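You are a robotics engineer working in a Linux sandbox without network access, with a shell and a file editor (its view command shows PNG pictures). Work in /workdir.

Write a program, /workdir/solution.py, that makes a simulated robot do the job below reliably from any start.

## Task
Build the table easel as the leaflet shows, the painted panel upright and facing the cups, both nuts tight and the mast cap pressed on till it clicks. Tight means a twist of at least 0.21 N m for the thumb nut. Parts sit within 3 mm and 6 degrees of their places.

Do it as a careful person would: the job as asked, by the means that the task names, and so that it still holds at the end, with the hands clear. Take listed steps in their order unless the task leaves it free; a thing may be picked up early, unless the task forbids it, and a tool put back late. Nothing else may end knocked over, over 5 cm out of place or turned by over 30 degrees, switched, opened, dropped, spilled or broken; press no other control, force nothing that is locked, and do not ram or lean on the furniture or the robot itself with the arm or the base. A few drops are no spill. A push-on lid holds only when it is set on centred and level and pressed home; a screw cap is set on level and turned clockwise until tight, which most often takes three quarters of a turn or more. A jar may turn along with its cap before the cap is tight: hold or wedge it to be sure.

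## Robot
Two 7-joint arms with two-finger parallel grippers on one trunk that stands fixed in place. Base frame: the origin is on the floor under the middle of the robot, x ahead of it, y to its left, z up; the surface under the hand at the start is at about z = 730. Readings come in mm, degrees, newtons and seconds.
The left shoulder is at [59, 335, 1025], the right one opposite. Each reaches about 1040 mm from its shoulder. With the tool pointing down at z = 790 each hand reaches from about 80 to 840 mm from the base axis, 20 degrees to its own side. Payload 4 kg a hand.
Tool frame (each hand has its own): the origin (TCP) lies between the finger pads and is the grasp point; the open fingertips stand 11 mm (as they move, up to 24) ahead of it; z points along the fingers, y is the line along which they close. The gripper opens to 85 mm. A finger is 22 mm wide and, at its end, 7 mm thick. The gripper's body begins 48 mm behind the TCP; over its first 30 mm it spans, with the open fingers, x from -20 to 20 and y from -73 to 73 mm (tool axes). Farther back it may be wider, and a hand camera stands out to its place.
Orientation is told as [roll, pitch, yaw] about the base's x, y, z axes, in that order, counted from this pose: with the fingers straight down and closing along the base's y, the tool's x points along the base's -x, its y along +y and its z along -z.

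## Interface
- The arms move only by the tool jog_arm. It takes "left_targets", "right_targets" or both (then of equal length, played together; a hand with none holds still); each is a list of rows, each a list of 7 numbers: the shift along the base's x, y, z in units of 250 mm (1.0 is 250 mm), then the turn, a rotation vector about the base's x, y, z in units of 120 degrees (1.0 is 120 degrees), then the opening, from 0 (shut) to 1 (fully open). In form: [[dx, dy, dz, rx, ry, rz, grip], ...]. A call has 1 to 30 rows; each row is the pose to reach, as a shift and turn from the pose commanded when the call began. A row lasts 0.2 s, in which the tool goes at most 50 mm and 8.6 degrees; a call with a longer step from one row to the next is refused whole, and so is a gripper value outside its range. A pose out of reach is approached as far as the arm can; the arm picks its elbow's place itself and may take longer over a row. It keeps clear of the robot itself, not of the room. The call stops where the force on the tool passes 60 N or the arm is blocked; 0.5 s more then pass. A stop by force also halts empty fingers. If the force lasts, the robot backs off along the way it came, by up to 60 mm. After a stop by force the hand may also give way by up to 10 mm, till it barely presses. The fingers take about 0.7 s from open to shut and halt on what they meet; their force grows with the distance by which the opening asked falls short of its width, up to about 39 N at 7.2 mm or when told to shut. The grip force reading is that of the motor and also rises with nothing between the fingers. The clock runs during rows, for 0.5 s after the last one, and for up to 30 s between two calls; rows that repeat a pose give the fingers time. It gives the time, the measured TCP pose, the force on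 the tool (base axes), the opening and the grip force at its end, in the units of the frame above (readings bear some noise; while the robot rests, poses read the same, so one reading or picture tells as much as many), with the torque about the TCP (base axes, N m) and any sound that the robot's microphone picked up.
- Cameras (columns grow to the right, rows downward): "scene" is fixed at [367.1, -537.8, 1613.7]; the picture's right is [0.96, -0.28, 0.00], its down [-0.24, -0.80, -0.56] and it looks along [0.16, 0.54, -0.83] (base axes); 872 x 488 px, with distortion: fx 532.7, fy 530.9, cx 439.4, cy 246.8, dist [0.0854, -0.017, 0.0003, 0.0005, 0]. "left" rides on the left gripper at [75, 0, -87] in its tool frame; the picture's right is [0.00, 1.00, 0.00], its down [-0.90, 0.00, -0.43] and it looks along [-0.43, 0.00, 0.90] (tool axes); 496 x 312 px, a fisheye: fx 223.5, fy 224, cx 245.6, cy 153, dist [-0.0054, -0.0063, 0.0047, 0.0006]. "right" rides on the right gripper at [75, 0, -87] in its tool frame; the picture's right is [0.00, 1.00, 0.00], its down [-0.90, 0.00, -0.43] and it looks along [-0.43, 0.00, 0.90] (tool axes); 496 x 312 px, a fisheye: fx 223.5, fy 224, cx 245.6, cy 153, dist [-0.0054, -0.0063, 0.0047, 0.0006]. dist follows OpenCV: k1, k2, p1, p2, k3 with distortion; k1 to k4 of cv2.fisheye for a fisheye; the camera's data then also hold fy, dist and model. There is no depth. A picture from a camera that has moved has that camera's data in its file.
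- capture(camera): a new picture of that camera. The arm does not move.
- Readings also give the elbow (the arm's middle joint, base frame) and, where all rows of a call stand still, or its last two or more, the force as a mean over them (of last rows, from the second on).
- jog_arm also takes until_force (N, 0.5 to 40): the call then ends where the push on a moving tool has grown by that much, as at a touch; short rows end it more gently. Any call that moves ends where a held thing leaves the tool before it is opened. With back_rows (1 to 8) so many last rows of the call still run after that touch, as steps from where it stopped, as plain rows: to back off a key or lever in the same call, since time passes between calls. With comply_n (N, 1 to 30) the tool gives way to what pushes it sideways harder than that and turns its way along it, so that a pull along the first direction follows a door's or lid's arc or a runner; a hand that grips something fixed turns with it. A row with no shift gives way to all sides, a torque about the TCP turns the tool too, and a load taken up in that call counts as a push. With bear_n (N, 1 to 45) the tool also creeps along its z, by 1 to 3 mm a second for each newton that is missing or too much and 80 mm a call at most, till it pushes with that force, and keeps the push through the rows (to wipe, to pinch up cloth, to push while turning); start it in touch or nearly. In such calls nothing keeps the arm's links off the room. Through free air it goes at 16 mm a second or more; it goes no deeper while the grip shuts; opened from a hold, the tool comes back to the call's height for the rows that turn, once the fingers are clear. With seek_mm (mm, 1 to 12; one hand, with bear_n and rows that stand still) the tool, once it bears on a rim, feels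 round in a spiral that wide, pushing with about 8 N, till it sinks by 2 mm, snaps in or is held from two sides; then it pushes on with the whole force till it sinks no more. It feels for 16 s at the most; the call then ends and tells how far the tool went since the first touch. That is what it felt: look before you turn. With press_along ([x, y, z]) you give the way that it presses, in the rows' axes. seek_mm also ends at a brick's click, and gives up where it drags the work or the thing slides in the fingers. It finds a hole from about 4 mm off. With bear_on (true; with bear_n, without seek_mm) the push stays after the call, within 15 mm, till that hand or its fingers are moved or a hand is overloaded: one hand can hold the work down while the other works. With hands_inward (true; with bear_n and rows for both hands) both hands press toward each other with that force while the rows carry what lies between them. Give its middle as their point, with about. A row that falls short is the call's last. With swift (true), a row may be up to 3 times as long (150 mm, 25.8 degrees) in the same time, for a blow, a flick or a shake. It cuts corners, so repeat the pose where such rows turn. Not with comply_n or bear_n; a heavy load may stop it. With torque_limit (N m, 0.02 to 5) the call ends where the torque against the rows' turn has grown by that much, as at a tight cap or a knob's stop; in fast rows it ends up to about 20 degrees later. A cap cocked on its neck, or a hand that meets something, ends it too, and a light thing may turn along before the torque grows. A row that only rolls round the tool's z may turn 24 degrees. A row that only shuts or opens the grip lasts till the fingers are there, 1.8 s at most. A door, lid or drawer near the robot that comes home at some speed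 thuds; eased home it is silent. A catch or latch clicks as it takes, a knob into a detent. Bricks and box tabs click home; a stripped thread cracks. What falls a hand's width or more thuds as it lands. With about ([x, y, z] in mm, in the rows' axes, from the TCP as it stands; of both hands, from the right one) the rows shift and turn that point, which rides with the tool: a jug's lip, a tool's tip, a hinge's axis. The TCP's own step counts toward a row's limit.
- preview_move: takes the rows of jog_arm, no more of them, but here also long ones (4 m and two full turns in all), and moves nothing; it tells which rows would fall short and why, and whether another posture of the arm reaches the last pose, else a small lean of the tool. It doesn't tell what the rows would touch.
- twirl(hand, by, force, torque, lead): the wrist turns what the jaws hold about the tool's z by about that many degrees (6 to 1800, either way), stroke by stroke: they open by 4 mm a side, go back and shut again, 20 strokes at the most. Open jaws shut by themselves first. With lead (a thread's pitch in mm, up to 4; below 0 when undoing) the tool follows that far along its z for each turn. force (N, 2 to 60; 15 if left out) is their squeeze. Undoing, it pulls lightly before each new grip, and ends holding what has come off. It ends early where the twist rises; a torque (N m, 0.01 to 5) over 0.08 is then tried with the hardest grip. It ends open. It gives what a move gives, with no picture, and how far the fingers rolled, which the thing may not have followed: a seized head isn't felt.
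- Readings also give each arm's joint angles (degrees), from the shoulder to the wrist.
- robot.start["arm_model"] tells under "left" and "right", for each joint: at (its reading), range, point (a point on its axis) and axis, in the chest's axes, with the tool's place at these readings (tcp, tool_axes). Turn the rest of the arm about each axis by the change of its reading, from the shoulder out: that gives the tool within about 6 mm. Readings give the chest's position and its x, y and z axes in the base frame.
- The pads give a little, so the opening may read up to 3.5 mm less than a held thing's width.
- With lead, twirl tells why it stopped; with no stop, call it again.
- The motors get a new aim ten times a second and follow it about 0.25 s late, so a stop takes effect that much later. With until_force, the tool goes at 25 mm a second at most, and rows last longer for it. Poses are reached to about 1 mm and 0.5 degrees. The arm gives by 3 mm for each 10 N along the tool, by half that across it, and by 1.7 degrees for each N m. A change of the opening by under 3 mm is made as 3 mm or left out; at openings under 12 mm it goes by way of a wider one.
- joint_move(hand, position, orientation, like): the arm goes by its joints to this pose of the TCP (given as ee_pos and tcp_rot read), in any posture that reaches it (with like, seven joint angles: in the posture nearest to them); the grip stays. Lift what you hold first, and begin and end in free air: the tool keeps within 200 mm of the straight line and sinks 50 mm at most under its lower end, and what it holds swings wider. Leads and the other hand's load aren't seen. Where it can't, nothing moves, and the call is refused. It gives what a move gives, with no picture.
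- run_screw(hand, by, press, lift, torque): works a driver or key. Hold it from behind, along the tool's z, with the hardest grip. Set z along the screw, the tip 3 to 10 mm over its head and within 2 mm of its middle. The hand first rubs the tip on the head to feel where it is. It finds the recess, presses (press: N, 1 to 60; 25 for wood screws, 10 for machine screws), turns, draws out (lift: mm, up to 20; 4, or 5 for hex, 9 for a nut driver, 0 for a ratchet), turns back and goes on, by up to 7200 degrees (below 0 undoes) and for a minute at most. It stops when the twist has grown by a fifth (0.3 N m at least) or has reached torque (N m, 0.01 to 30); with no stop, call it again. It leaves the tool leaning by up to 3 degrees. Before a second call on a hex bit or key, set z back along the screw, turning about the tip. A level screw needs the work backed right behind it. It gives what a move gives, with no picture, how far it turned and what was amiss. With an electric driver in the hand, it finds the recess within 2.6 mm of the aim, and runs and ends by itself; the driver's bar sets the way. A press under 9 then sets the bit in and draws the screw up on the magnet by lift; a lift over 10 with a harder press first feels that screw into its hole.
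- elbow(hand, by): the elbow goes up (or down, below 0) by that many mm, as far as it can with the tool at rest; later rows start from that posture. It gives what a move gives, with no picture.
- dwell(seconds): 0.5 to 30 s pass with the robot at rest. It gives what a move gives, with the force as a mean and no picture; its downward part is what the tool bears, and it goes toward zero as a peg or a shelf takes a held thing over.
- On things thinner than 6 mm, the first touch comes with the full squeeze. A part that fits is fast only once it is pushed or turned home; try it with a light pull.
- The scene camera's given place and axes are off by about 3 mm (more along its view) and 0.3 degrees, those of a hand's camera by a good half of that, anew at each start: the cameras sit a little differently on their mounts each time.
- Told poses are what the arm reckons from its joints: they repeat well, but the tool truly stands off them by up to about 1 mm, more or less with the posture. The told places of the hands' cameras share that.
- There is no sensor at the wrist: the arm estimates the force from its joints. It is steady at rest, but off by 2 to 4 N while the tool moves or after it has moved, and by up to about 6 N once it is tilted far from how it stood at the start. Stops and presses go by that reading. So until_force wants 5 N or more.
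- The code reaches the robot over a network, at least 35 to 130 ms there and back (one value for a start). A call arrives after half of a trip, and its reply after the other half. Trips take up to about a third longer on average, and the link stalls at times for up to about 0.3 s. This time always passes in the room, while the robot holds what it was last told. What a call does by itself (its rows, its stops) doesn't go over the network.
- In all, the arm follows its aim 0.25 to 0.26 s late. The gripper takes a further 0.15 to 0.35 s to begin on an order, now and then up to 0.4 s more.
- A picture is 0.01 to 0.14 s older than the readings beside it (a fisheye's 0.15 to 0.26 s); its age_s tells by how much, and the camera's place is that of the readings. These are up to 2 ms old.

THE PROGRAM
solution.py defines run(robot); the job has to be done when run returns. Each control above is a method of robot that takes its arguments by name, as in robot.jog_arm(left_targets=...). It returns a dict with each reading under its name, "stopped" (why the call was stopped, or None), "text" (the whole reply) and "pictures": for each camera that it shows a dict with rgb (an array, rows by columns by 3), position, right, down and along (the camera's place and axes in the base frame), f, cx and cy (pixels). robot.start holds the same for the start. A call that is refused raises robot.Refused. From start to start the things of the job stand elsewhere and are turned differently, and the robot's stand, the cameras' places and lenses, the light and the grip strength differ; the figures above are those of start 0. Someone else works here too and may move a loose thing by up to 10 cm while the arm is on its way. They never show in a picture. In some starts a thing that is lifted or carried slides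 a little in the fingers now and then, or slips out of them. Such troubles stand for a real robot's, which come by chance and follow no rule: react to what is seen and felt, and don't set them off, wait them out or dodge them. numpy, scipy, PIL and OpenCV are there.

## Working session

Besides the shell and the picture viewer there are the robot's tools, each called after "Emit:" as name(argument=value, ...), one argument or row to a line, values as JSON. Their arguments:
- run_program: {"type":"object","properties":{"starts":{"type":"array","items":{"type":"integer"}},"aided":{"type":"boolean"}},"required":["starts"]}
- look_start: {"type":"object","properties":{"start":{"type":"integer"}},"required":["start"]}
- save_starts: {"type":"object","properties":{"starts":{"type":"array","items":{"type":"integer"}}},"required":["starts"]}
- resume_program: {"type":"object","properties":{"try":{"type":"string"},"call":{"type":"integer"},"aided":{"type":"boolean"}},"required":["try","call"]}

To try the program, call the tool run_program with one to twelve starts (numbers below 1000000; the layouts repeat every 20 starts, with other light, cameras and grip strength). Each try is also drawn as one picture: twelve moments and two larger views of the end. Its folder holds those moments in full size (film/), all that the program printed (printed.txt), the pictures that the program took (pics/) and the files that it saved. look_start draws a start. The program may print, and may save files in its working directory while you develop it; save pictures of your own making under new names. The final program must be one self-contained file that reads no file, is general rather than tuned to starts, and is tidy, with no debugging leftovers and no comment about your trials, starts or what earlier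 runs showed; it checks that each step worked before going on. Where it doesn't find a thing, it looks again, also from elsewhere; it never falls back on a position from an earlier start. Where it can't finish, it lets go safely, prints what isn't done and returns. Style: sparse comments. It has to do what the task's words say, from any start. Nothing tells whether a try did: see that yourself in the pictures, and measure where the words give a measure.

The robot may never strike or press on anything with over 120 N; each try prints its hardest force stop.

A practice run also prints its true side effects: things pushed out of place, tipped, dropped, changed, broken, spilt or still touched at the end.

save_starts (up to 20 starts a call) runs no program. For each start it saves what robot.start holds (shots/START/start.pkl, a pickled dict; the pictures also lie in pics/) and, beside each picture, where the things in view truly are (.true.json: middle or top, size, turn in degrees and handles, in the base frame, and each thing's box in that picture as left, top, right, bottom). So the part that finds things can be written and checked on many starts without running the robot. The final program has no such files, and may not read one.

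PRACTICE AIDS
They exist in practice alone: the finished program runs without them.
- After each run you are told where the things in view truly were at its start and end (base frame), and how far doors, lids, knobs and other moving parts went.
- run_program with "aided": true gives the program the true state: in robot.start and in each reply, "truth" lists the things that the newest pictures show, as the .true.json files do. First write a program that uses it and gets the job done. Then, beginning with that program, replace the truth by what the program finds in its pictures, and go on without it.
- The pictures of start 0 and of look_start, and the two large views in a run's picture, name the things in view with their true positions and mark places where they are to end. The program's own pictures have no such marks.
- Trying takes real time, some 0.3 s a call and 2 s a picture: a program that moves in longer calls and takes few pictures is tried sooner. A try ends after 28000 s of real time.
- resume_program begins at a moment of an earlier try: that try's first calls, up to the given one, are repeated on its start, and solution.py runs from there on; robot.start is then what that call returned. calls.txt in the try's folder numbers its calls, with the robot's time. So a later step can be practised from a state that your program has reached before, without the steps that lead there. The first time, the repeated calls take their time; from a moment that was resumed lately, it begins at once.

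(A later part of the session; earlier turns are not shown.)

Emit:
run_program(
  starts=[62,63,66,67,72,73,75,78,49,64,76,74],
  aided=true,
)

```text
start 62: the program ran to its end; ended at 1211 s after 677 calls; force stops 0; side effects: none; picture: runs/026_start62/film.png
truly, at the start (base frame, mm): easel upright middle [552.0, 340.0, 752.0], turned -90.0 degrees; thick washer middle [415.0, -35.0, 752.0], turned -90.0 degrees; white water cup middle [443.0, -240.0, 759.0], turned -175.0 degrees; easel upright middle [552.0, 396.0, 752.0], turned -90.0 degrees; thick washer middle [415.0, -85.0, 752.0], turned -90.0 degrees; white water cup middle [745.0, 255.0, 749.0], turned -94.0 degrees; dark peg middle [503.0, -25.0, 750.0], turned -90.0 degrees; dark peg middle [503.0, -77.0, 750.0], turned -90.0 degrees; dark peg middle [487.0, -129.0, 750.0], turned -90.0 degrees; grooved ledge middle [425.0, 155.0, 757.0], turned -90.0 degrees; easel cross rail middle [466.0, 600.0, 746.0], turned 0.0 degrees; short mast middle [462.0, 527.0, 749.0], turned -90.0 degrees; painted panel middle [648.0, -145.0, 817.0], turned -90.0 degrees; panel clamp middle [558.0, 497.0, 753.0], turned -38.0 degrees; thumb nut middle [547.0, -150.0, 749.0], turned 75.0 degrees; thumb nut middle [384.0, -209.0, 749.0], turned 111.0 degrees
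truly, at the end (base frame, mm): easel upright middle [611.0, 65.0, 850.0], turned -92.0 degrees; white water cup middle [531.0, 119.0, 777.0], turned -160.0 degrees; easel upright middle [611.0, 245.0, 850.0], turned -93.0 degrees; thick washer middle [610.0, 245.0, 938.0], turned -88.0 degrees; white water cup middle [531.0, 191.0, 777.0], turned 146.0 degrees; dark peg middle [616.0, 154.0, 927.0], turned -90.0 degrees; grooved ledge middle [604.0, 155.0, 818.0], turned -90.0 degrees; easel cross rail middle [610.0, 155.0, 925.0], turned -90.0 degrees; short mast middle [611.0, 155.0, 958.0], turned -90.0 degrees; painted panel middle [587.0, 155.0, 888.0], turned -90.0 degrees; panel clamp middle [599.0, 154.0, 964.0], turned -90.0 degrees; thumb nut middle [611.0, 65.0, 947.0], turned 79.0 degrees; thumb nut middle [611.0, 245.0, 947.0], turned 134.0 degrees; mast cap middle [612.0, 155.0, 1003.0], turned -135.0 degrees

start 63: the program ran to its end; ended at 1153 s after 648 calls; force stops 0; side effects: none; picture: runs/026_start63/film.png
truly, at the start (base frame, mm): easel upright middle [502.0, 340.0, 752.0], turned -90.0 degrees; thick washer middle [365.0, -35.0, 752.0], turned -90.0 degrees; white water cup middle [471.0, -177.0, 759.0], turned 151.0 degrees; easel upright middle [502.0, 396.0, 752.0], turned -90.0 degrees; thick washer middle [365.0, -85.0, 752.0], turned -90.0 degrees; white water cup middle [545.0, -133.0, 759.0], turned 109.0 degrees; dark peg middle [453.0, -25.0, 750.0], turned -90.0 degrees; dark peg middle [453.0, -77.0, 750.0], turned -90.0 degrees; dark peg middle [437.0, -129.0, 750.0], turned -90.0 degrees; grooved ledge middle [375.0, 155.0, 757.0], turned -90.0 degrees; easel cross rail middle [490.0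, 460.0, 753.0], turned 0.0 degrees; short mast middle [412.0, 527.0, 749.0], turned -90.0 degrees; painted panel middle [598.0, -145.0, 817.0], turned -90.0 degrees; panel clamp middle [556.0, 603.0, 743.0], turned 11.0 degrees; thumb nut middle [506.0, -236.0, 749.0], turned 112.0 degrees; thumb nut middle [326.0, -106.0, 749.0], turned 88.0 degrees
truly, at the end (base frame, mm): easel upright middle [560.0, 65.0, 850.0], turned -92.0 degrees; thick washer middle [560.0, 65.0, 938.0], turned -90.0 degrees; white water cup middle [480.0, 191.0, 777.0], turned 167.0 degrees; easel upright middle [561.0, 245.0, 850.0], turned -93.0 degrees; white water cup middle [481.0, 119.0, 777.0], turned 124.0 degrees; dark peg middle [566.0, 155.0, 927.0], turned -91.0 degrees; grooved ledge middle [553.0, 155.0, 818.0], turned -90.0 degrees; easel cross rail middle [560.0, 155.0, 925.0], turned -90.0 degrees; short mast middle [561.0, 155.0, 958.0], turned -90.0 degrees; painted panel middle [537.0, 155.0, 888.0], turned -90.0 degrees; panel clamp middle [548.0, 155.0, 964.0], turned -90.0 degrees; thumb nut middle [561.0, 245.0, 947.0], turned 129.0 degrees; thumb nut middle [560.0, 65.0, 947.0], turned 71.0 degrees; mast cap middle [562.0, 155.0, 1003.0], turned -136.0 degrees

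start 66: the program ran to its end; ended at 1107 s after 640 calls; force stops 0; side effects: none; picture: runs/026_start66/film.png
truly, at the start (base frame, mm): easel upright middle [502.0, 240.0, 752.0], turned -90.0 degrees; thick washer middle [365.0, -135.0, 752.0], turned -90.0 degrees; white water cup middle [459.0, -304.0, 759.0], turned -84.0 degrees; easel upright middle [502.0, 296.0, 752.0], turned -90.0 degrees; thick washer middle [365.0, -185.0, 752.0], turned -90.0 degrees; white water cup middle [551.0, -315.0, 759.0], turned -45.0 degrees; dark peg middle [453.0, -125.0, 750.0], turned -90.0 degrees; dark peg middle [453.0, -177.0, 750.0], turned -90.0 degrees; dark peg middle [437.0, -229.0, 750.0], turned -90.0 degrees; grooved ledge middle [375.0, 55.0, 757.0], turned -90.0 degrees; easel cross rail middle [490.0, 360.0, 753.0], turned 0.0 degrees; short mast middle [412.0, 427.0, 749.0], turned -90.0 degrees; painted panel middle [598.0, -245.0, 817.0], turned -90.0 degrees; panel clamp middle [373.0, 497.0, 743.0], turned -25.0 degrees; thumb nut middle [390.0, -273.0, 749.0], turned -95.0 degrees; thumb nut middle [352.0, -227.0, 749.0], turned -13.0 degrees
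truly, at the end (base frame, mm): easel upright middle [560.0, -35.0, 850.0], turned -92.0 degrees; thick washer middle [561.0, -35.0, 938.0], turned -84.0 degrees; white water cup middle [481.0, 91.0, 777.0], turned -71.0 degrees; white water cup middle [481.0, 19.0, 777.0], turned -30.0 degrees; dark peg middle [567.0, 54.0, 927.0], turned -91.0 degrees; grooved ledge middle [553.0, 55.0, 818.0], turned -90.0 degrees; easel cross rail middle [560.0, 55.0, 925.0], turned -90.0 degrees; short mast middle [561.0, 54.0, 958.0], turned -90.0 degrees; painted panel middle [537.0, 55.0, 888.0], turned -90.0 degrees; panel clamp middle [549.0, 54.0, 964.0], turned -90.0 degrees; thumb nut middle [560.0, -35.0, 947.0], turned -27.0 degrees; mast cap middle [562.0, 54.0, 1003.0], turned -41.0 degrees

start 67: the program ran to its end; ended at 1096 s after 618 calls; force stops 0; side effects: none; picture: runs/026_start67/film.png
truly, at the start (base frame, mm): easel upright middle [602.0, 290.0, 752.0], turned -90.0 degrees; thick washer middle [465.0, -85.0, 752.0], turned -90.0 degrees; white water cup middle [430.0, -291.0, 759.0], turned -88.0 degrees; easel upright middle [602.0, 346.0, 752.0], turned -90.0 degrees; thick washer middle [465.0, -135.0, 752.0], turned -90.0 degrees; white water cup middle [689.0, -304.0, 759.0], turned 99.0 degrees; dark peg middle [553.0, -75.0, 750.0], turned -90.0 degrees; dark peg middle [553.0, -127.0, 750.0], turned -90.0 degrees; dark peg middle [537.0, -179.0, 750.0], turned -90.0 degrees; grooved ledge middle [475.0, 105.0, 757.0], turned -90.0 degrees; easel cross rail middle [590.0, 410.0, 753.0], turned 0.0 degrees; short mast middle [512.0, 477.0, 749.0], turned -90.0 degrees; painted panel middle [698.0, -195.0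, 817.0], turned -90.0 degrees; panel clamp middle [648.0, 507.0, 752.0], turned -145.0 degrees; thumb nut middle [539.0, -338.0, 744.0], turned 177.0 degrees; thumb nut middle [633.0, -249.0, 749.0], turned 78.0 degrees
truly, at the end (base frame, mm): easel upright middle [661.0, 15.0, 850.0], turned -92.0 degrees; thick washer middle [660.0, 15.0, 938.0], turned -88.0 degrees; white water cup middle [580.0, 141.0, 777.0], turned -72.0 degrees; easel upright middle [660.0, 195.0, 850.0], turned -92.0 degrees; thick washer middle [660.0, 195.0, 938.0], turned -99.0 degrees; white water cup middle [581.0, 69.0, 777.0], turned 114.0 degrees; dark peg middle [666.0, 105.0, 927.0], turned -90.0 degrees; grooved ledge middle [653.0, 105.0, 818.0], turned -90.0 degrees; easel cross rail middle [660.0, 105.0, 925.0], turned -90.0 degrees; short mast middle [660.0, 105.0, 958.0], turned -90.0 degrees; painted panel middle [637.0, 104.0, 888.0], turned -90.0 degrees; panel clamp middle [648.0, 105.0, 965.0], turned -90.0 degrees; thumb nut middle [660.0, 195.0, 947.0], turned 17.0 degrees; thumb nut middle [661.0, 15.0, 947.0], turned 84.0 degrees

start 72: the program ran to its end; ended at 1189 s after 660 calls; force stops 0; side effects: none; picture: runs/026_start72/film.png
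truly, at the start (base frame, mm): easel upright middle [502.0, 240.0, 752.0], turned -90.0 degrees; thick washer middle [365.0, -135.0, 752.0], turned -90.0 degrees; white water cup middle [480.0, -338.0, 759.0], turned 59.0 degrees; easel upright middle [502.0, 296.0, 752.0], turned -90.0 degrees; thick washer middle [365.0, -185.0, 752.0], turned -90.0 degrees; white water cup middle [654.0, -212.0, 759.0], turned -149.0 degrees; dark peg middle [453.0, -125.0, 750.0], turned -90.0 degrees; dark peg middle [453.0, -177.0, 750.0], turned -90.0 degrees; dark peg middle [437.0, -229.0, 750.0], turned -90.0 degrees; grooved ledge middle [325.0, 79.0, 757.0], turned 80.0 degrees; easel cross rail middle [490.0, 360.0, 753.0], turned 0.0 degrees; short mast middle [412.0, 427.0, 749.0], turned -90.0 degrees; painted panel middle [599.0, -245.0, 817.0], turned -90.0 degrees; panel clamp middle [518.0, 427.0, 753.0], turned -90.0 degrees; thumb nut middle [418.0, -52.0, 749.0], turned -5.0 degrees; thumb nut middle [501.0, -234.0, 749.0], turned 148.0 degrees
truly, at the end (base frame, mm): easel upright middle [561.0, -35.0, 850.0], turned -92.0 degrees; white water cup middle [481.0, 91.0, 777.0], turned 75.0 degrees; easel upright middle [561.0, 145.0, 850.0], turned -92.0 degrees; white water cup middle [482.0, 19.0, 777.0], turned -149.0 degrees; dark peg middle [568.0, 55.0, 927.0], turned -91.0 degrees; grooved ledge middle [554.0, 55.0, 818.0], turned -90.0 degrees; easel cross rail middle [561.0, 55.0, 925.0], turned -89.0 degrees; short mast middle [562.0, 54.0, 958.0], turned -89.0 degrees; painted panel middle [537.0, 56.0, 893.0], turned -90.0 degrees; panel clamp middle [549.0, 54.0, 969.0], turned -89.0 degrees; thumb nut middle [561.0, -35.0, 947.0], turned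 -13.0 degrees; thumb nut middle [561.0, 145.0, 947.0], turned 154.0 degrees; mast cap middle [562.0, 53.0, 1003.0], turned -105.0 degrees
Not done: the panel stands askew

start 73: the program ran to its end; ended at 1301 s after 757 calls; force stops 0; side effects: none; picture: runs/026_start73/film.png
truly, at the start (base frame, mm): easel upright middle [602.0, 290.0, 752.0], turned -90.0 degrees; thick washer middle [465.0, -85.0, 752.0], turned -90.0 degrees; white water cup middle [570.0, -321.0, 759.0], turned 31.0 degrees; easel upright middle [602.0, 346.0, 752.0], turned -90.0 degrees; thick washer middle [465.0, -135.0, 752.0], turned -90.0 degrees; white water cup middle [688.0, -85.0, 759.0], turned 178.0 degrees; dark peg middle [553.0, -75.0, 750.0], turned -90.0 degrees; dark peg middle [553.0, -127.0, 750.0], turned -90.0 degrees; dark peg middle [537.0, -179.0, 750.0], turned -90.0 degrees; grooved ledge middle [480.0, 139.0, 757.0], turned 97.0 degrees; easel cross rail middle [658.0, 432.0, 753.0], turned 4.0 degrees; short mast middle [512.0, 477.0, 749.0], turned -90.0 degrees; painted panel middle [698.0, -195.0, 817.0], turned -90.0 degrees; panel clamp middle [706.0, 536.0, 744.0], turned 176.0 degrees; thumb nut middle [507.0, -311.0, 749.0], turned 72.0 degrees; thumb nut middle [428.0, -267.0, 749.0], turned 116.0 degrees
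truly, at the end (base frame, mm): easel upright middle [660.0, 15.0, 850.0], turned -92.0 degrees; white water cup middle [580.0, 140.0, 777.0], turned 60.0 degrees; easel upright middle [660.0, 195.0, 850.0], turned -93.0 degrees; thick washer middle [660.0, 195.0, 938.0], turned -88.0 degrees; white water cup middle [580.0, 69.0, 777.0], turned -167.0 degrees; dark peg middle [667.0, 105.0, 927.0], turned -90.0 degrees; grooved ledge middle [653.0, 105.0, 818.0], turned -90.0 degrees; easel cross rail middle [659.0, 105.0, 925.0], turned -90.0 degrees; short mast middle [660.0, 105.0, 958.0], turned -90.0 degrees; painted panel middle [637.0, 103.0, 888.0], turned -90.0 degrees; panel clamp middle [648.0, 104.0, 964.0], turned -89.0 degrees; thumb nut middle [660.0, 15.0, 947.0], turned 71.0 degrees; thumb nut middle [660.0, 195.0, 947.0], turned 134.0 degrees; mast cap middle [661.0, 104.0, 1003.0], turned 114.0 degrees

start 75: the program ran to its end; ended at 1021 s after 592 calls; force stops 0; side effects: none; picture: runs/026_start75/film.png
truly, at the start (base frame, mm): easel upright middle [552.0, 240.0, 752.0], turned -90.0 degrees; thick washer middle [415.0, -135.0, 752.0], turned -90.0 degrees; white water cup middle [524.0, -357.0, 759.0], turned 96.0 degrees; easel upright middle [552.0, 296.0, 752.0], turned -90.0 degrees; thick washer middle [415.0, -185.0, 752.0], turned -90.0 degrees; white water cup middle [606.0, -277.0, 759.0], turned -83.0 degrees; dark peg middle [503.0, -125.0, 750.0], turned -90.0 degrees; dark peg middle [503.0, -177.0, 750.0], turned -90.0 degrees; dark peg middle [487.0, -229.0, 750.0], turned -90.0 degrees; grooved ledge middle [425.0, 91.0, 757.0], turned -74.0 degrees; easel cross rail middle [540.0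, 360.0, 753.0], turned 0.0 degrees; short mast middle [462.0, 427.0, 749.0], turned -90.0 degrees; painted panel middle [649.0, -245.0, 817.0], turned -90.0 degrees; panel clamp middle [549.0, 499.0, 745.0], turned 94.0 degrees; thumb nut middle [366.0, -357.0, 742.0], turned -107.0 degrees; thumb nut middle [457.0, -340.0, 749.0], turned 25.0 degrees
truly, at the end (base frame, mm): easel upright middle [610.0, -34.0, 850.0], turned -92.0 degrees; white water cup middle [531.0, 91.0, 777.0], turned 125.0 degrees; easel upright middle [611.0, 145.0, 850.0], turned -92.0 degrees; white water cup middle [531.0, 19.0, 777.0], turned -68.0 degrees; dark peg middle [616.0, 56.0, 927.0], turned -89.0 degrees; grooved ledge middle [603.0, 55.0, 818.0], turned -90.0 degrees; easel cross rail middle [610.0, 55.0, 925.0], turned -90.0 degrees; short mast middle [611.0, 55.0, 958.0], turned -90.0 degrees; painted panel middle [587.0, 56.0, 888.0], turned -90.0 degrees; panel clamp middle [599.0, 55.0, 964.0], turned -90.0 degrees; thumb nut middle [611.0, 145.0, 947.0], turned 175.0 degrees; thumb nut middle [610.0, -34.0, 947.0], turned 17.0 degrees; mast cap middle [612.0, 55.0, 1003.0], turned -136.0 degrees

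start 78: the program ran to its end; ended at 1196 s after 672 calls; force stops 0; side effects: none; picture: runs/026_start78/film.png
truly, at the start (base frame, mm): easel upright middle [552.0, 290.0, 752.0], turned -90.0 degrees; thick washer middle [415.0, -85.0, 752.0], turned -90.0 degrees; white water cup middle [392.0, -306.0, 759.0], turned 121.0 degrees; easel upright middle [552.0, 346.0, 752.0], turned -90.0 degrees; thick washer middle [415.0, -135.0, 752.0], turned -90.0 degrees; white water cup middle [726.0, -149.0, 747.0], turned 36.0 degrees; dark peg middle [503.0, -75.0, 750.0], turned -90.0 degrees; dark peg middle [503.0, -127.0, 750.0], turned -90.0 degrees; dark peg middle [487.0, -179.0, 750.0], turned -90.0 degrees; grooved ledge middle [425.0, 105.0, 757.0], turned -90.0 degrees; easel cross rail middle [565.0, 407.0, 753.0], turned 9.0 degrees; short mast middle [462.0, 477.0, 749.0], turned -90.0 degrees; painted panel middle [648.0, -195.0, 817.0], turned -90.0 degrees; panel clamp middle [404.0, 375.0, 749.0], turned 76.0 degrees; thumb nut middle [366.0, -117.0, 742.0], turned -17.0 degrees; thumb nut middle [568.0, -221.0, 749.0], turned 94.0 degrees
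truly, at the end (base frame, mm): easel upright middle [610.0, 15.0, 850.0], turned -93.0 degrees; white water cup middle [531.0, 141.0, 777.0], turned 134.0 degrees; easel upright middle [611.0, 195.0, 850.0], turned -93.0 degrees; thick washer middle [611.0, 195.0, 938.0], turned -86.0 degrees; white water cup middle [531.0, 69.0, 777.0], turned 39.0 degrees; dark peg middle [617.0, 104.0, 927.0], turned -91.0 degrees; grooved ledge middle [604.0, 105.0, 818.0], turned -90.0 degrees; easel cross rail middle [610.0, 104.0, 925.0], turned -90.0 degrees; short mast middle [611.0, 105.0, 958.0], turned -90.0 degrees; painted panel middle [588.0, 105.0, 888.0], turned -90.0 degrees; panel clamp middle [598.0, 105.0, 964.0], turned -90.0 degrees; thumb nut middle [611.0, 195.0, 947.0], turned -29.0 degrees; thumb nut middle [610.0, 15.0, 947.0], turned 99.0 degrees; mast cap middle [612.0, 105.0, 1003.0], turned 19.0 degrees

start 49: the program ran to its end; ended at 1189 s after 642 calls; force stops 0; side effects: none; picture: runs/026_start49/film.png
truly, at the start (base frame, mm): easel upright middle [602.0, 340.0, 752.0], turned -90.0 degrees; thick washer middle [465.0, -35.0, 752.0], turned -90.0 degrees; white water cup middle [619.0, -314.0, 749.0], turned -5.0 degrees; easel upright middle [602.0, 396.0, 752.0], turned -90.0 degrees; thick washer middle [465.0, -85.0, 752.0], turned -90.0 degrees; white water cup middle [780.0, 41.0, 752.0], turned -86.0 degrees; dark peg middle [553.0, -25.0, 750.0], turned -90.0 degrees; dark peg middle [553.0, -77.0, 750.0], turned -90.0 degrees; dark peg middle [537.0, -129.0, 750.0], turned -90.0 degrees; grooved ledge middle [475.0, 155.0, 757.0], turned -90.0 degrees; easel cross rail middle [590.0, 460.0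, 753.0], turned 0.0 degrees; short mast middle [512.0, 527.0, 749.0], turned -90.0 degrees; painted panel middle [698.0, -145.0, 817.0], turned -90.0 degrees; panel clamp middle [602.0, 583.0, 747.0], turned -24.0 degrees; thumb nut middle [541.0, -269.0, 749.0], turned 71.0 degrees; thumb nut middle [506.0, -189.0, 749.0], turned -64.0 degrees
truly, at the end (base frame, mm): easel upright middle [661.0, 65.0, 850.0], turned -92.0 degrees; thick washer middle [662.0, 66.0, 938.0], turned -87.0 degrees; white water cup middle [581.0, 191.0, 777.0], turned -15.0 degrees; easel upright middle [661.0, 245.0, 850.0], turned -93.0 degrees; thick washer middle [661.0, 246.0, 938.0], turned -83.0 degrees; white water cup middle [582.0, 118.0, 777.0], turned -28.0 degrees; dark peg middle [666.0, 156.0, 927.0], turned -90.0 degrees; grooved ledge middle [654.0, 155.0, 818.0], turned -90.0 degrees; easel cross rail middle [660.0, 156.0, 925.0], turned -90.0 degrees; short mast middle [661.0, 156.0, 958.0], turned -90.0 degrees; painted panel middle [638.0, 155.0, 888.0], turned -90.0 degrees; panel clamp middle [649.0, 155.0, 964.0], turned -90.0 degrees; thumb nut middle [661.0, 245.0, 947.0], turned 103.0 degrees; thumb nut middle [661.0, 65.0, 947.0], turned -75.0 degrees; mast cap middle [663.0, 156.0, 1003.0], turned 27.0 degrees

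start 64: the program ran to its end; ended at 1127 s after 652 calls; force stops 0; side effects: none; picture: runs/026_start64/film.png
truly, at the start (base frame, mm): easel upright middle [452.0, 140.0, 752.0], turned -90.0 degrees; thick washer middle [315.0, -235.0, 752.0], turned -90.0 degrees; white water cup middle [364.0, -457.0, 759.0], turned 58.0 degrees; easel upright middle [452.0, 196.0, 752.0], turned -90.0 degrees; thick washer middle [315.0, -285.0, 752.0], turned -90.0 degrees; white water cup middle [551.0, -243.0, 759.0], turned -47.0 degrees; dark peg middle [403.0, -225.0, 750.0], turned -90.0 degrees; dark peg middle [403.0, -277.0, 750.0], turned -90.0 degrees; dark peg middle [387.0, -329.0, 750.0], turned -90.0 degrees; grooved ledge middle [277.0, -17.0, 757.0], turned -83.0 degrees; easel cross rail middle [395.0, 260.0, 753.0], turned -172.0 degrees; short mast middle [362.0, 327.0, 749.0], turned -90.0 degrees; painted panel middle [548.0, -345.0, 817.0], turned -90.0 degrees; panel clamp middle [527.0, 368.0, 749.0], turned 51.0 degrees; thumb nut middle [483.0, -208.0, 749.0], turned 128.0 degrees; thumb nut middle [462.0, -418.0, 749.0], turned 12.0 degrees
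truly, at the end (base frame, mm): easel upright middle [510.0, -135.0, 850.0], turned -92.0 degrees; white water cup middle [431.0, -9.0, 777.0], turned 88.0 degrees; easel upright middle [511.0, 45.0, 850.0], turned -93.0 degrees; thick washer middle [510.0, 45.0, 938.0], turned -75.0 degrees; white water cup middle [430.0, -80.0, 777.0], turned -32.0 degrees; grooved ledge middle [503.0, -45.0, 818.0], turned -90.0 degrees; easel cross rail middle [510.0, -46.0, 925.0], turned 90.0 degrees; painted panel middle [488.0, -44.0, 888.0], turned -90.0 degrees; panel clamp middle [498.0, -45.0, 965.0], turned -89.0 degrees; thumb nut middle [511.0, 45.0, 947.0], turned 29.0 degrees; mast cap middle [510.0, -46.0, 1003.0], turned -126.0 degrees

start 76: the program ran to its end; ended at 1349 s after 776 calls; force stops 0; side effects: none; picture: runs/026_start76/film.png
truly, at the start (base frame, mm): easel upright middle [652.0, 290.0, 752.0], turned -90.0 degrees; thick washer middle [515.0, -85.0, 752.0], turned -90.0 degrees; white water cup middle [569.0, -315.0, 759.0], turned 162.0 degrees; easel upright middle [652.0, 346.0, 752.0], turned -90.0 degrees; thick washer middle [515.0, -135.0, 752.0], turned -90.0 degrees; white water cup middle [846.0, -65.0, 749.0], turned -87.0 degrees; dark peg middle [603.0, -75.0, 750.0], turned -90.0 degrees; dark peg middle [603.0, -127.0, 750.0], turned -90.0 degrees; dark peg middle [587.0, -179.0, 750.0], turned -90.0 degrees; grooved ledge middle [498.0, 121.0, 757.0], turned -70.0 degrees; easel cross rail middle [640.0, 410.0, 753.0], turned 0.0 degrees; short mast middle [562.0, 477.0, 749.0], turned -90.0 degrees; painted panel middle [749.0, -195.0, 817.0], turned -90.0 degrees; panel clamp middle [686.0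, 492.0, 753.0], turned 83.0 degrees; thumb nut middle [500.0, -179.0, 749.0], turned 31.0 degrees; thumb nut middle [659.0, -238.0, 749.0], turned 131.0 degrees
truly, at the end (base frame, mm): easel upright middle [692.0, 16.0, 850.0], turned -92.0 degrees; thick washer middle [693.0, 17.0, 938.0], turned -174.0 degrees; white water cup middle [612.0, 141.0, 777.0], turned 178.0 degrees; easel upright middle [692.0, 196.0, 850.0], turned -93.0 degrees; thick washer middle [692.0, 196.0, 938.0], turned -85.0 degrees; white water cup middle [613.0, 69.0, 777.0], turned -68.0 degrees; dark peg middle [698.0, 105.0, 927.0], turned -91.0 degrees; grooved ledge middle [685.0, 106.0, 818.0], turned -90.0 degrees; easel cross rail middle [692.0, 105.0, 925.0], turned -90.0 degrees; short mast middle [693.0, 105.0, 958.0], turned -90.0 degrees; painted panel middle [669.0, 106.0, 888.0], turned -90.0 degrees; panel clamp middle [680.0, 105.0, 965.0], turned -90.0 degrees; thumb nut middle [692.0, 196.0, 947.0], turned 31.0 degrees; thumb nut middle [692.0, 16.0, 947.0], turned 128.0 degrees; mast cap middle [693.0, 105.0, 1003.0], turned 94.0 degrees

start 74: the program ran to its end; ended at 1296 s after 740 calls; force stops 0; side effects: none; picture: runs/026_start74/film.png
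truly, at the start (base frame, mm): easel upright middle [652.0, 190.0, 752.0], turned -90.0 degrees; thick washer middle [515.0, -185.0, 752.0], turned -90.0 degrees; white water cup middle [608.0, -441.0, 753.0], turned 86.0 degrees; easel upright middle [652.0, 246.0, 752.0], turned -90.0 degrees; thick washer middle [515.0, -235.0, 752.0], turned -90.0 degrees; white water cup middle [842.0, -274.0, 747.0], turned 164.0 degrees; dark peg middle [603.0, -175.0, 750.0], turned -90.0 degrees; dark peg middle [603.0, -227.0, 750.0], turned -90.0 degrees; dark peg middle [587.0, -279.0, 750.0], turned -90.0 degrees; grooved ledge middle [485.0, 17.0, 757.0], turned -92.0 degrees; easel cross rail middle [544.0, 339.0, 753.0], turned 179.0 degrees; short mast middle [562.0, 377.0, 749.0], turned -90.0 degrees; painted panel middle [748.0, -295.0, 817.0], turned -90.0 degrees; panel clamp middle [761.0, 448.0, 743.0], turned -11.0 degrees; thumb nut middle [690.0, -270.0, 749.0], turned 146.0 degrees; thumb nut middle [466.0, -432.0, 740.0], turned 106.0 degrees
truly, at the end (base frame, mm): easel upright middle [675.0, -84.0, 850.0], turned -92.0 degrees; thick washer middle [675.0, -84.0, 938.0], turned -94.0 degrees; white water cup middle [594.0, 41.0, 777.0], turned 118.0 degrees; easel upright middle [674.0, 95.0, 850.0], turned -92.0 degrees; thick washer middle [673.0, 96.0, 938.0], turned -49.0 degrees; white water cup middle [595.0, -31.0, 777.0], turned 180.0 degrees; dark peg middle [680.0, 6.0, 927.0], turned -91.0 degrees; grooved ledge middle [667.0, 6.0, 818.0], turned -90.0 degrees; easel cross rail middle [673.0, 6.0, 925.0], turned 90.0 degrees; short mast middle [674.0, 5.0, 958.0], turned -90.0 degrees; painted panel middle [650.0, 5.0, 888.0],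 turned -90.0 degrees; panel clamp middle [662.0, 5.0, 964.0], turned -90.0 degrees; thumb nut middle [675.0, -84.0, 947.0], turned 138.0 degrees; thumb nut middle [674.0, 95.0, 947.0], turned -117.0 degrees; mast cap middle [675.0, 5.0, 1003.0], turned -10.0 degrees
```

```bash
cd /workdir && cat lg.sh anom.sh && ./lg.sh 026_start72 "('panel" 200
```

```text
#!/bin/bash
# lg.sh RUN [from-pattern]: compact log
awk -v p="${2:-==}" 'index($0,p){on=1} on' runs/$1/log.txt | grep -v 'every row is in reach' | cut -c1-${3:-230}
#!/bin/bash
# anom.sh RUN_start* : anomalies per step
for d in "$@"; do echo "## $d"; awk '/^==/{s=$2 $3; next} /moved|not there|misfit|again|STOP|blocked|caught|recover|restage|no easel|home True|shown|pressed|heard|END|Error|slip/ && !/torque grew/ && !/heard.*snap/{ if (s!=p) printf "\n%s ", s; p=s; gsub(/ +/," "); printf "|%s", substr($0,1,W)} END{print ""}' W=${W:-64} runs/$d/log.txt; done
== ('panel', 0) t=804.8 cpu=111 mem=178
plan ('panel', 0) right w4 [  0. -36. 138.] c14.7 (z[ 0.1 -0.  -1. ] x[-0. -1.  0.] s553) (z[-0.  0. -1.] x[ 0. -1. -0.] s649) (18, 18)
   moved panel 60 133 271 0 [-2.2  0.  -0.1 -0.  -1.7  0.3]
815 take #[89] panel m0.81 e[ 0.3 -0.3  0.9] t5/5 [-2.2  0.  -0.1 -0.  -1.7  0.3]
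   grip 4.0 4 [-0.33  0.11 -0.08  0.03 -0.17 -0.  ]
837 watch #[91] panel m0.76 e[ 0.1 -0.8  0.5] t0/0 ledge m0.77 e[-0.4  1.   0.3] t0/1 [ 0.  -0.5 -0.8 -0.3 -0.2 -0.2]
   slip? 0.77 0.71 [ 0.8 -2.3 -1.7 -3.6 -0.5 -0.2]
847 sight #[92] panel m0.80 e[ 0.5 -0.3  1.3] t0/0 ledge m0.63 e[1.5 0.2 0.4] t0/1 hold [-0.  -0.7 -0.   0.2  0.   0.1] site [ 1.9 -0.8  0.2  0.   0.  -0.2]
   slip? 0.77 0.78 [-0.6 -5.6 -3.8 -4.1  0.5  0. ]
   moved panel 143 171 267 1 [-0.1 -5.5 -3.7 -4.2  0.2 -0.1]
848 sight #[93] panel m0.78 e[ 0.4 -6.7 -2.5] t4/0 ledge m0.53 e[ 1.8 -0.9  0.3] t0/1 hold [11.   1.2  3.6 -0.5  4.1  0. ] site [ 0.4 -1.  -0.1  0.   0.  -0.3]
   home False left 1.2 off [ 0.1  0.3 -0. ] [-0.9 -1.   0.7] [-0.07 -0.05  0.05]
   moved panel -33 151 331 3 [-3.6  0.   0.   0.  -4.1  0.9]
858 done #[94] panel m0.71 e[ 1.3 -5.4 -4.5] t4/6 [-4.1  0.4  0.1  0.  -4.1  1. ]
== ('clamp', 0) t=858.3 cpu=116 mem=178
plan ('clamp', 0) left w40 [-12.   0.   6.] c7.6 (z[ 0.3 -0.  -1. ] x[-1.  -0.  -0.3] s389) (z[ 0.3  0.  -1. ] x[-1.  -0.  -0.3] s560) (54, 54)
876 take #[95] clamp m0.85 e[0.  0.7 0.4] t0/0 [ 0.1  0.3 -0.  -0.1  0.2 -0.3]
   grip 40.0 40 [ 0.11  0.59  0.35 -0.21  0.1  -0.02]
895 sight #[97] clamp m0.86 e[0.7 0.9 0.2] t12/12 mast m0.72 e[ 0.1  0.3 -0.1] t0/0 hold [-0.  -0.2  0.   0.2  0.3 -0. ] site [-1.1  0.7  0.1 -0.1 -0.4  0. ]
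897 sight #[98] clamp m0.86 e[ 1.2 -0.1  0.5] t13/13 mast m0.61 e[ 0.1  0.2 -0.1] t0/0 hold [-0.   0.  -0.  -0.  -0.1 -0. ] site [ 0.2 -0.1  0.  -0.   0.3  0.2]
   landed True 0.8 0.8 [-0.7  0.4 -0.6] [-0.03 -0.21  0.17]
   drawn 2.0 [-1.8 -0.1 -1.1] [-0.18 -0.25  0.11]
910 angled #[99] clamp m0.78 e[0.7 0.4 0. ] t1/1 False [6.24 6.24] [-1.   0.6  0.2] [-0.03 -0.22  0.08]
   home True left 6.9 off [ 1.4 -0.5 -0. ] [-1.  -0.2 -0.4] [ 0.   -0.15  0.04]
   home True left 6.6 off [ 2.3 -0.3 -0. ] [-0.8 -0.8 -1.3] [ 0.06 -0.13  0.16]
   miss [ 1.76 -0.63 -0.26  0.28 -0.58 -0.06]
   moved clamp 36 176 339 7 [ 4.2 -0.4  0.2  2.2  0.4 -1.3]
918 done #[100] clamp m0.42 e[ 4.7  0.4 -5.4] t2/5 [ 4.4 -0.5  0.2  2.2  0.4 -1.3]
== ('cap', 0) t=917.5 cpu=121 mem=178
   unwound left [ -2.  18.  32.  76. -10.  88. 154.] [-44.  20. -28.  75.   9.  87. 136.] 3.4s (0.33166247903551255, 0.2236067750412148)
930 inspect #[101, 102] cap m0.69
plan ('cap', 0) left w21 [ 0.  0. 10.] c13.3 (z[-0.1 -0.3 -1. ] x[-0.1  1.  -0.3] s634) (z[-0.5 -0.8 -0.3] x[-0.1 -0.2  1. ] s661) (35, 35)
941 take #[103] cap m0.55 [-0.7  0.2  0.  -0.  -0.  -0.1]
   grip 21.1 21 [ 0.47  0.13 -0.17 -0.1  -0.22  0.01]
954 sight #[105] cap m0.45 mast m0.55 e[ 0.5  0.1 -0.1] t1/1 hold [ 0.1 -0.1  0.  -0.  -0.  -0. ] site [ 0.1 -0.4  0.  -0.6  0.1 -0.3]
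956 sight #[106] cap m0.42 mast m0.51 e[ 0.9 -0.4 -0.1] t1/1 hold [ 0.1  0.   0.  -0.  -0.  -0. ] site [-0.1 -0.1 -0.1 -0.5 -0.6 -0.5]
   home False left 0.6 off [-0.1  0.3 -0. ] [-4.   2.6  3.7] [-0.35  0.06  0.7 ]
   heard snap
   pushed -0.4654410926113968 [-4.1  4.1 11.9]
966 done #[107] cap m0.51 [-0.4  0.1  0.   0.   0.   0.2]
   reseat left [ 0.89  0.   -0.45] False [ 0.46 -0.43 -0.1 ] [-4.4  1.2 -1.2]
990 reseated #[108, 109] peg m0.02 e[ 0.3 -0.5  0.2] t90/91
   reseat left [ 0.72  0.42 -0.56] False [ 1.1  -0.24 -0.21] [-0.7  1.5 -0.7]
1005 reseated #[110, 111] peg m0.00 e[-0.4  0.8 -0. ] t90/91
== ('cup', -1) t=1005.0 cpu=132 mem=178
   unwound left [ -63.   53. -106.   74.   55.  112.   96.] [-44.  20. -29.  75.   9.  88. 136.] 4.2s (0.7280109889280456, 0.2998835205644748)
1019 inspect #[112] cup m0.87 e[ 0.6 -0.4  1.5] t1/0
plan ('cup', -1) right w38 [ 0.  0. 18.] c7.3 (z[ 0.1  0.  -1. ] x[-1.  -0.3 -0.1] s574) (z[ 0.1  0.  -1. ] x[-1.  -0.3 -0.1] s517) (52, 52)
1031 take #[113] cup m0.66 e[-0.1  0.1  1.4] t1/0 [-0.7  0.5 -0.1  0.8 -1.9 -0. ]
   grip 38.1 38 [ 0.25 -0.08  0.08  0.15 -0.04 -0.15]
1048 sight #[115] cup m0.46 e[-0.6  0.8  2.1] t8/7 base m0.72 hold [ 0.1 -0.1  0.2  0.1  0.  -0. ] site [ 1.2  0.6  0.3  0.   0.  -0.2]
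1050 sight #[116] cup m0.51 e[ 0.2 -0.1  1.4] t8/7 base m0.58 hold [ 0.1 -0.   0.   0.   0.2 -0. ] site [ 0.5  0.1 -0.2  0.  -0.  -0. ]
   cup False left 1.7 [-0.9 -1.   3.9]
   home False left 1.7 off [-0.1  0.3 -0. ] [-0.6 -0.5  3.2] [ 0.03 -0.22  0.01]
1060 done #[117] cup m0.79 e[ 0.9  0.9 -0. ] t0/0 [ 0.5  0.4 -0.   0.1 -0.   0. ]
== ('cup', 1) t=1060.3 cpu=138 mem=178
   unwound right [ -8.  18.  24.  76.  -7.  87. 151.] [-43.  20. -28.  75.   9.  88. 136.] 3.2s (0.6480740698408457, 0.37402560856390044)
1070 inspect #[118] cup m0.79 e[ 0.9 -0.5 -0.1] t0/0
plan ('cup', 1) right w38 [ 0.  0. 18.] c7.3 (z[ 0.1  0.  -1. ] x[-1.  -0.3 -0.1] s385) (z[ 0.1  0.1 -1. ] x[-0.9 -0.5 -0.1] s565) (52, 52)
1074 take #[119] cup m0.72 e[ 1.3 -0.1 -0. ] t0/0 [ 0.4  0.4  0.   0.2 -0.1 -0. ]
   grip 37.6 38 [ 0.36  0.01  0.1  -0.07 -0.08 -0.08]
1083 sight #[121] cup m0.57 e[1.3 1.  0.7] t8/8 base m0.77 hold [-0.7 -0.  -0.3  0.  -0.5 -0. ] site [-0.1 -0.9 -0.1  0.   0.  -0.1]
1085 sight #[122] cup m0.59 e[1.  0.9 1.1] t8/7 base m0.64 hold [ 0.1 -0.   0.  -0.   0.1  0. ] site [0.2 0.2 0.1 0.  0.  0. ]
   cup False left 0.5 [1.  0.2 1.2]
1094 done #[123] cup m0.78 e[ 1.2  0.4 -0.1] t0/0 [-0.2  0.3 -0.   0.1  0.   0.2]
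   moved panel -40 60 383 6 [12.   5.   1.9  0.7  5.5 -0.5]
1097 faced #[124] panel m0.36 e[11.4  0.5 -2.9] t2/5 ledge m0.68 e[-0.9  0.9 -0.1] t0/1 [9.97 4.47 2.23]
   unwound right [110. -33. 101.  78.  32.  95. 116.] [-43.  20. -29.  75.   9.  88. 136.] 7.5s (0.14142135623726126, 0.22360677504447465)
   nudged left 4.0 [ 0.9 -1.  -0.9] [ 0.16 -0.02  0.11]
   moved panel 22 34 412 48 [ 9.6 -0.6  1.7  1.5  1.6 -0.4]
1133 faced #[126] panel m0.41 e[ 9.  -1.9 -3.2] t1/5 ledge m0.75 e[-2.1 -0.4 -0. ] t0/1 [ 8.95 -0.67  1.86]
   nudged left 4.0 [ 0.7 -1.   1.6] [ 0.01 -0.24  0.03]
   moved panel 13 28 412 55 [10.7 -0.8  1.9  1.5  2.  -0.4]
1165 faced #[128] panel m0.38 e[10.3 -1.9 -3. ] t1/5 ledge m0.77 e[-1.  -0.2  0.2] t0/1 [ 9.36 -0.76  1.91]
   moved peg 4 16 64 1 [ 1.2  0.2 -0.2 -0.   1.4  1. ]
   moved panel -46 228 617 14 [-9.7 -1.5  0.1  1.8 -2.7  0.2]
   moved clamp -4 62 301 8 [-2.  -5.   0.3  1.1  1.9  1.7]
   moved cap 17 31 56 3 [ 0.9 -4.4  0.2  0.  -0.  -0. ]
1179 review #[129, 130] base m0.52 upright m0.00 e[ 1.2  0.7 -0. ] t0/0 upright m0.42 e[ 0.   0.2 -0.1] t0/0 peg m0.00 e[1.5 0.6 1.1] t90/91 peg m0.00 e[1.  0.3 1. ] t90/91 ledge m0.50 e[-0.1  0.6 -0.
   shown peg 1 7
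   shown washer 32 66
   shown clamp 67 300
END 1189.4 ['the panel stands askew']
```

```bash
cd /workdir && sed -n '/^def best_views/,/^def overlap/p' src/e_find.py; grep -n "^def refine" -A32 src/d_view.py; grep -n "^def doubt" -A14 src/*.py; grep -h -A2 "slip?" runs/02[1-6]_start*/log.txt | awk '/slip\?/{ if ($2 < ($3>0.3?$3:0.3)) {print; n=2; next} else n=0} n>0 && /sight|angled|stage/{print "      " substr($0,1,60); n=0}' | cut -c1-90
```

```text
def best_views(thing, views, others, count):
    def worth(view):
        points = place(thing.T, spread(thing.shape.hull, 24))
        seen = view.shows(view.project(points))
        seen[seen] = view.clear(points[seen], [t for t in others if t is not thing])
        return np.sum(seen / norm(points - view.T[:3, 3]))
    return [v for v in sorted(views, key=worth, reverse=True)[:count] if worth(v) > 0]


def support(thing, views, others):
    """The length of a thing's edges that the pictures bear out, and the length that they should show."""
    sums = np.zeros(2)
    for view in views:
        points, across, rims, _ = thing.outline(view, others)
        if len(points):
            found, strength, scale = view.edges(place(thing.T, points), across @ thing.T[:3, :3].T, 2.5)
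            weight = np.minimum(scale * thing.shape.step, 4) * np.where(rims, 1, .6)
            sums += [weight @ (ramp(strength, 2, 7) * np.exp(-(found / (.7 + .25 * scale)) ** 2)), weight.sum()]
    return sums


def tint(thing, views, others):
    """The share of a thing's visible surface that has its colour."""
    shape, sums = thing.shape, np.array([.2, .5])
    for view in views:
        eye = place(inv(thing.T), view.T[:3, 3])
        faces = shape.faces[np.sum(shape.faces[:, 1] * unit(eye - shape.faces[:, 0]), 1) > .3, 0]
        # The panel's edges are bare wood.
        faces = place(thing.T, faces[~shape.hides(eye, faces) & ((thing.kind != 'panel') | (faces[:, 0] < -1.9))])
        faces = faces[view.shows(view.project(faces)) & view.clear(faces, [t for t in others if t is not thing])]
        if len(faces):
            weight = (300 / norm(thing.middle - view.T[:3, 3])) ** 2
            sums += [view.likeness([shape.colour], view.project(faces))[0].sum() * weight, len(faces) * weight]
    return sums[0] / sums[1]


def merit(thing, views, others):
    """Near 0.8 for a thing that is plainly there, under 0.4 for one that is not."""
    shown, due = support(thing, views, others)
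    return shown / (due + 20) * ramp(tint(thing, views, others), .05, .35)


def update(thing, views, others, near, far, prior=None, riders=(), jumps=(), credible=lambda T: True):
    """Fits a thing near its expected pose, unless the pictures clearly show that it has moved. Tells whether it has."""
    group, prior = (thing, *riders), thing.T if prior is None else prior
    links, about = [inv(thing.T) @ t.T for t in group], thing.shape.middle

    def settle(T):
        for part, link in zip(group, links):
            part.T = squared(T @ link)

    def fit(start, reaches, trust):
        # A thing that looks a little too small seems to lie farther off, which is no real shift.
        depth = np.r_[.02 * (place(prior, about) - views[-1].T[:3, 3]), 0, 0, 0]
        lenient = np.linalg.inv(np.linalg.inv(trust) + np.outer(depth, depth))
        settle(start)
        refine(thing, views, others, reaches, lenient, prior, riders)
        shown, due = sum(support(part, views, others) for part in group)
        miss = np.linalg.solve(trust, lenient @ offset(thing.T, prior, about))
        return shown - .3 * due - miss @ far @ miss, due, miss @ near @ miss, nudged(prior, miss, place(prior, about))

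    worth, due, surprise, T = fit(thing.T, (4, 3, 2, 1.5), near)
    better, _, _, moved = max((fit(start, (8, 6, 4, 3, 2, 1.5), far) for start in (T, *jumps)), key=lambda f: f[0])
    changed = due > 40 and (better > worth + .08 * due + 6 or surprise > 14 and better > worth - 3) and credible(moved)
    if changed: log('   moved', thing.kind, round(worth), round(better), round(due), round(surprise), offset(moved, prior, thing.shape.middle).round(1))  # dev
    settle(moved if changed else T)
    return changed


def resemblance(kind, old, was, view, T):
    """The share of the edges of a thing in an old picture that a new one shows alike, given its poses in both."""
    points, across, _, _ = Thing(kind, was).outline(old)
    if not len(points):
        return 0.
    (a, first, _), (b, second, _) = (v.edges(place(P, points), across @ P[:3, :3].T, 2.5) for v, P in ((old, was), (view, T)))
    weight = ramp(first, 3, 8)
    return weight @ (ramp(second, 2, 5) * np.exp(-((a - b) / .7) ** 2)) / (weight.sum() + 3)


def overlap(thing, others):
220:def refine(thing, views, others=(), reaches=(6, 4, 3, 2, 1.5), trust=None, prior=None, riders=()):
221-    """Fits a thing's pose to the pictures. Its riders move with it and count as a part of it."""
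222-    trust = doubt(10., 15.) if trust is None else trust
223-    prior = thing.T if prior is None else prior
224-    drawn = None
225-    for reach in reaches:
226-        if drawn is None or np.hypot(*gap(drawn, thing.T)) > 4:
227-            drawn, outlines = thing.T, [(t, v, t.outline(v, others)) for t in (thing, *riders) for v in views]
228-        H, g = trust.copy(), -trust @ offset(thing.T, prior, thing.shape.middle)
229-        for part, view, outline in outlines:
230-            more, pull = measure(part, view, outline, reach, thing.middle)
231-            H, g = H + more, g + pull
232-        delta, about = np.linalg.solve(H, g), thing.middle
233-        for part in (thing, *riders):
234-            part.T = nudged(part.T, delta, about)
235-
236-
237-def calibrate(things, views, trusts, reaches=(4, 3, 2, 1.5)):
238-    """Fits the things' poses and the cameras' mounts together."""
239-    mounts = list({id(v.mount): v.mount for v in views}.values())
240-    priors = [t.T for t in things]
241-    outlines = [(i, v, t.outline(v, things)) for i, t in enumerate(things) for v in views]
242-    n = 6 * (len(things) + len(mounts))
243-    for reach in reaches:
244-        H, g = np.zeros((n, n)), np.zeros(n)
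245-        known = [(t.T, p, t.shape.middle, k) for t, p, k in zip(things, priors, trusts)]
246-        known += [(m.error, np.eye(4), np.zeros(3), doubt(1.5, .2)) for m in mounts]
247-        for i, (T, prior, about, trust) in enumerate(known):
248-            H[6 * i:6 * i + 6, 6 * i:6 * i + 6] = trust
249-            g[6 * i:6 * i + 6] = -trust @ offset(T, prior, about)
250-        for i, view, outline in outlines:
251-            more, pull = measure(things[i], view, outline, reach, things[i].middle)
252-            link = np.hstack([np.eye(6), -leverage(things[i].middle - view.T[:3, 3]) @ np.kron(np.eye(2), view.told[:3, :3])])
src/d_view.py:194:def doubt(shift, turn, R=np.eye(3), pivot=np.zeros(3)):
src/d_view.py-195-    """Information matrix from standard deviations along and about the axes R, at a pivot beside a thing's middle."""
src/d_view.py-196-    link = np.kron(np.eye(2), R.T) @ leverage(pivot)
src/d_view.py-197-    return link.T @ np.diag(np.r_[np.broadcast_to(shift, 3), np.broadcast_to(turn, 3)] ** -2.) @ link
src/d_view.py-198-
src/d_view.py-199-
src/d_view.py-200-def weighted(view, points, across, numbers, about, reach, step, rough):
src/d_view.py-201-    """Normal equations for the shift and turn that bring points onto the picture's edges. Each edge may be off as a whole."""
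src/d_view.py-202-    found, strength, scale = view.edges(points, across, reach)
src/d_view.py-203-    weight = ramp(strength, 2.5, 10.5) / (1 + (found / (.3 * reach)) ** 2)
src/d_view.py-204-    weight = np.sqrt(weight * np.minimum(1, scale * step / 4)) / .5
src/d_view.py-205-    rows = np.hstack([across, np.radians(cross(points - about, across))]) * scale[:, None]
src/d_view.py-206-    rows = np.column_stack([rows, found, np.hypot(rough * scale, .2)]) * weight[:, None]
src/d_view.py-207-    sums = np.zeros((numbers.max(initial=0) + 1, 8))
src/d_view.py-208-    np.add.at(sums, numbers, rows * rows[:, 7:])
   slip? 0.18 0.44 [ 3.4  2.  -4.1  0.4 -0.6 -0. ]
      316 sight #[63] washer m0.39 e[ 2.7  1.8 -3.7] t1/3 upright 
   slip? 0.22 0.04 [-4.4  2.5  1.6 -0.3 -1.2 -0. ]
      958 sight #[118] cup m0.00 e[ 51.5 166.7  36.1] t1/0 base m0
   slip? 0.58 0.78 [ 1.3 -0.  -3.1 -0.   0.1  0.1]
      86 sight #[19] upright m0.80 e[ 0.7 -0.  -0. ] t0/0 base m0.
   slip? 0.33 0.57 [ 1.5  1.1 -1.5 -0.9  1.5 -0. ]
      84 angled #[22] cup m0.60 e[ 1.5  1.3 -2.4] t2/4 False [6.79
   slip? 0.28 0.54 [ 1.3  0.7 -0.2 -3.9  7.3  0. ]
      108 angled #[28] cup m0.65 e[ 2.5  1.4 -2.7] t8/10 False [2.
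   slip? 0.45 0.53 [ 0.6  0.3 -0.2 -1.6  2.7  0. ]
      129 angled #[32] cup m0.63 e[ 2.9  1.8 -1.7] t3/4 True [1.76
   slip? 0.16 0.28 [-3.  -2.  -1.2 -0.1  0.2 -0. ]
      244 sight #[51] washer m0.03 e[-0.7  0.8 -0.6] t0/33 upright
   slip? 0.27 0.35 [-3.9 -2.7 -3.  -0.2  0.3 -0. ]
      338 stage #[58] washer m0.24 e[ 0.8  1.4 -0.5] t0/34
   slip? 0.32 0.33 [ 0.8  1.  -2.   3.9 -2.3  0.5]
      1082 sight #[130] cup m0.33 e[ 0.6  0.2 -2.4] t11/172 base m
   slip? 0.29 0.24 [ 2.2 -0.1  1.4 -0.  10.   0.1]
      91 stage #[17] cup m0.67 e[1.5 0.4 1. ] t100/94
   slip? 0.08 0.58 [ 1.7  0.8 -5.7 -3.1  0.3 -0.7]
      259 sight #[51] ledge m0.43 e[-1.   1.2  0.7] t15/15 upright
   slip? 0.17 0.39 [ 0.8  0.5 -3.8 -0.2  0.1 -0.2]
      917 sight #[100] clamp m0.66 e[ 0.1 -0.2  1.3] t13/13 mast m
   slip? 0.46 0.64 [ 0.7  0.  -0.2  0.  -1.7  0. ]
      189 sight #[28] upright m0.76 e[-0.9  0.3  0. ] t2/1 base m0
   slip? 0.64 0.71 [ 0.3 -0.  -1.5 -2.7 -0.  -0.4]
      271 sight #[46] ledge m0.65 e[ 1.6 -0.5 -2. ] t16/16 upright
   slip? 0.14 0.35 [-0.   0.9 -3.4  0.3 -0.1  0.1]
      300 sight #[49] rail m0.62 e[0.1 1.6 2. ] t0/0 upright m0.23
   slip? 0.50 0.66 [ 0.9 -0.6 -2.4  0.1  5.1 -1. ]
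      746 sight #[78] mast m0.76 e[-0.   0.   0.3] t13/16 rail m0.
   slip? 0.77 0.78 [-0.6 -5.6 -3.8 -4.1  0.5  0. ]
      848 sight #[93] panel m0.78 e[ 0.4 -6.7 -2.5] t4/0 ledge m0.
   slip? 0.40 0.68 [-0.  -0.1  0.1  4.1 -0.  -0. ]
      228 angled #[47] ledge m0.55 e[ 0.2  0.4 -0.1] t6/6 False [1
   slip? 0.56 0.61 [ 0.3  5.5 -0.1  8.2 -0.3  0.2]
      888 sight #[98] panel m0.83 e[1.6 6.2 1.4] t8/0 ledge m0.71 
   slip? 0.49 0.50 [ 1.1 -0.8 -1.4 -0.1 -0.   0. ]
      380 sight #[66] washer m0.07 e[ 0.4  0.  -0.3] t0/0 upright 
```

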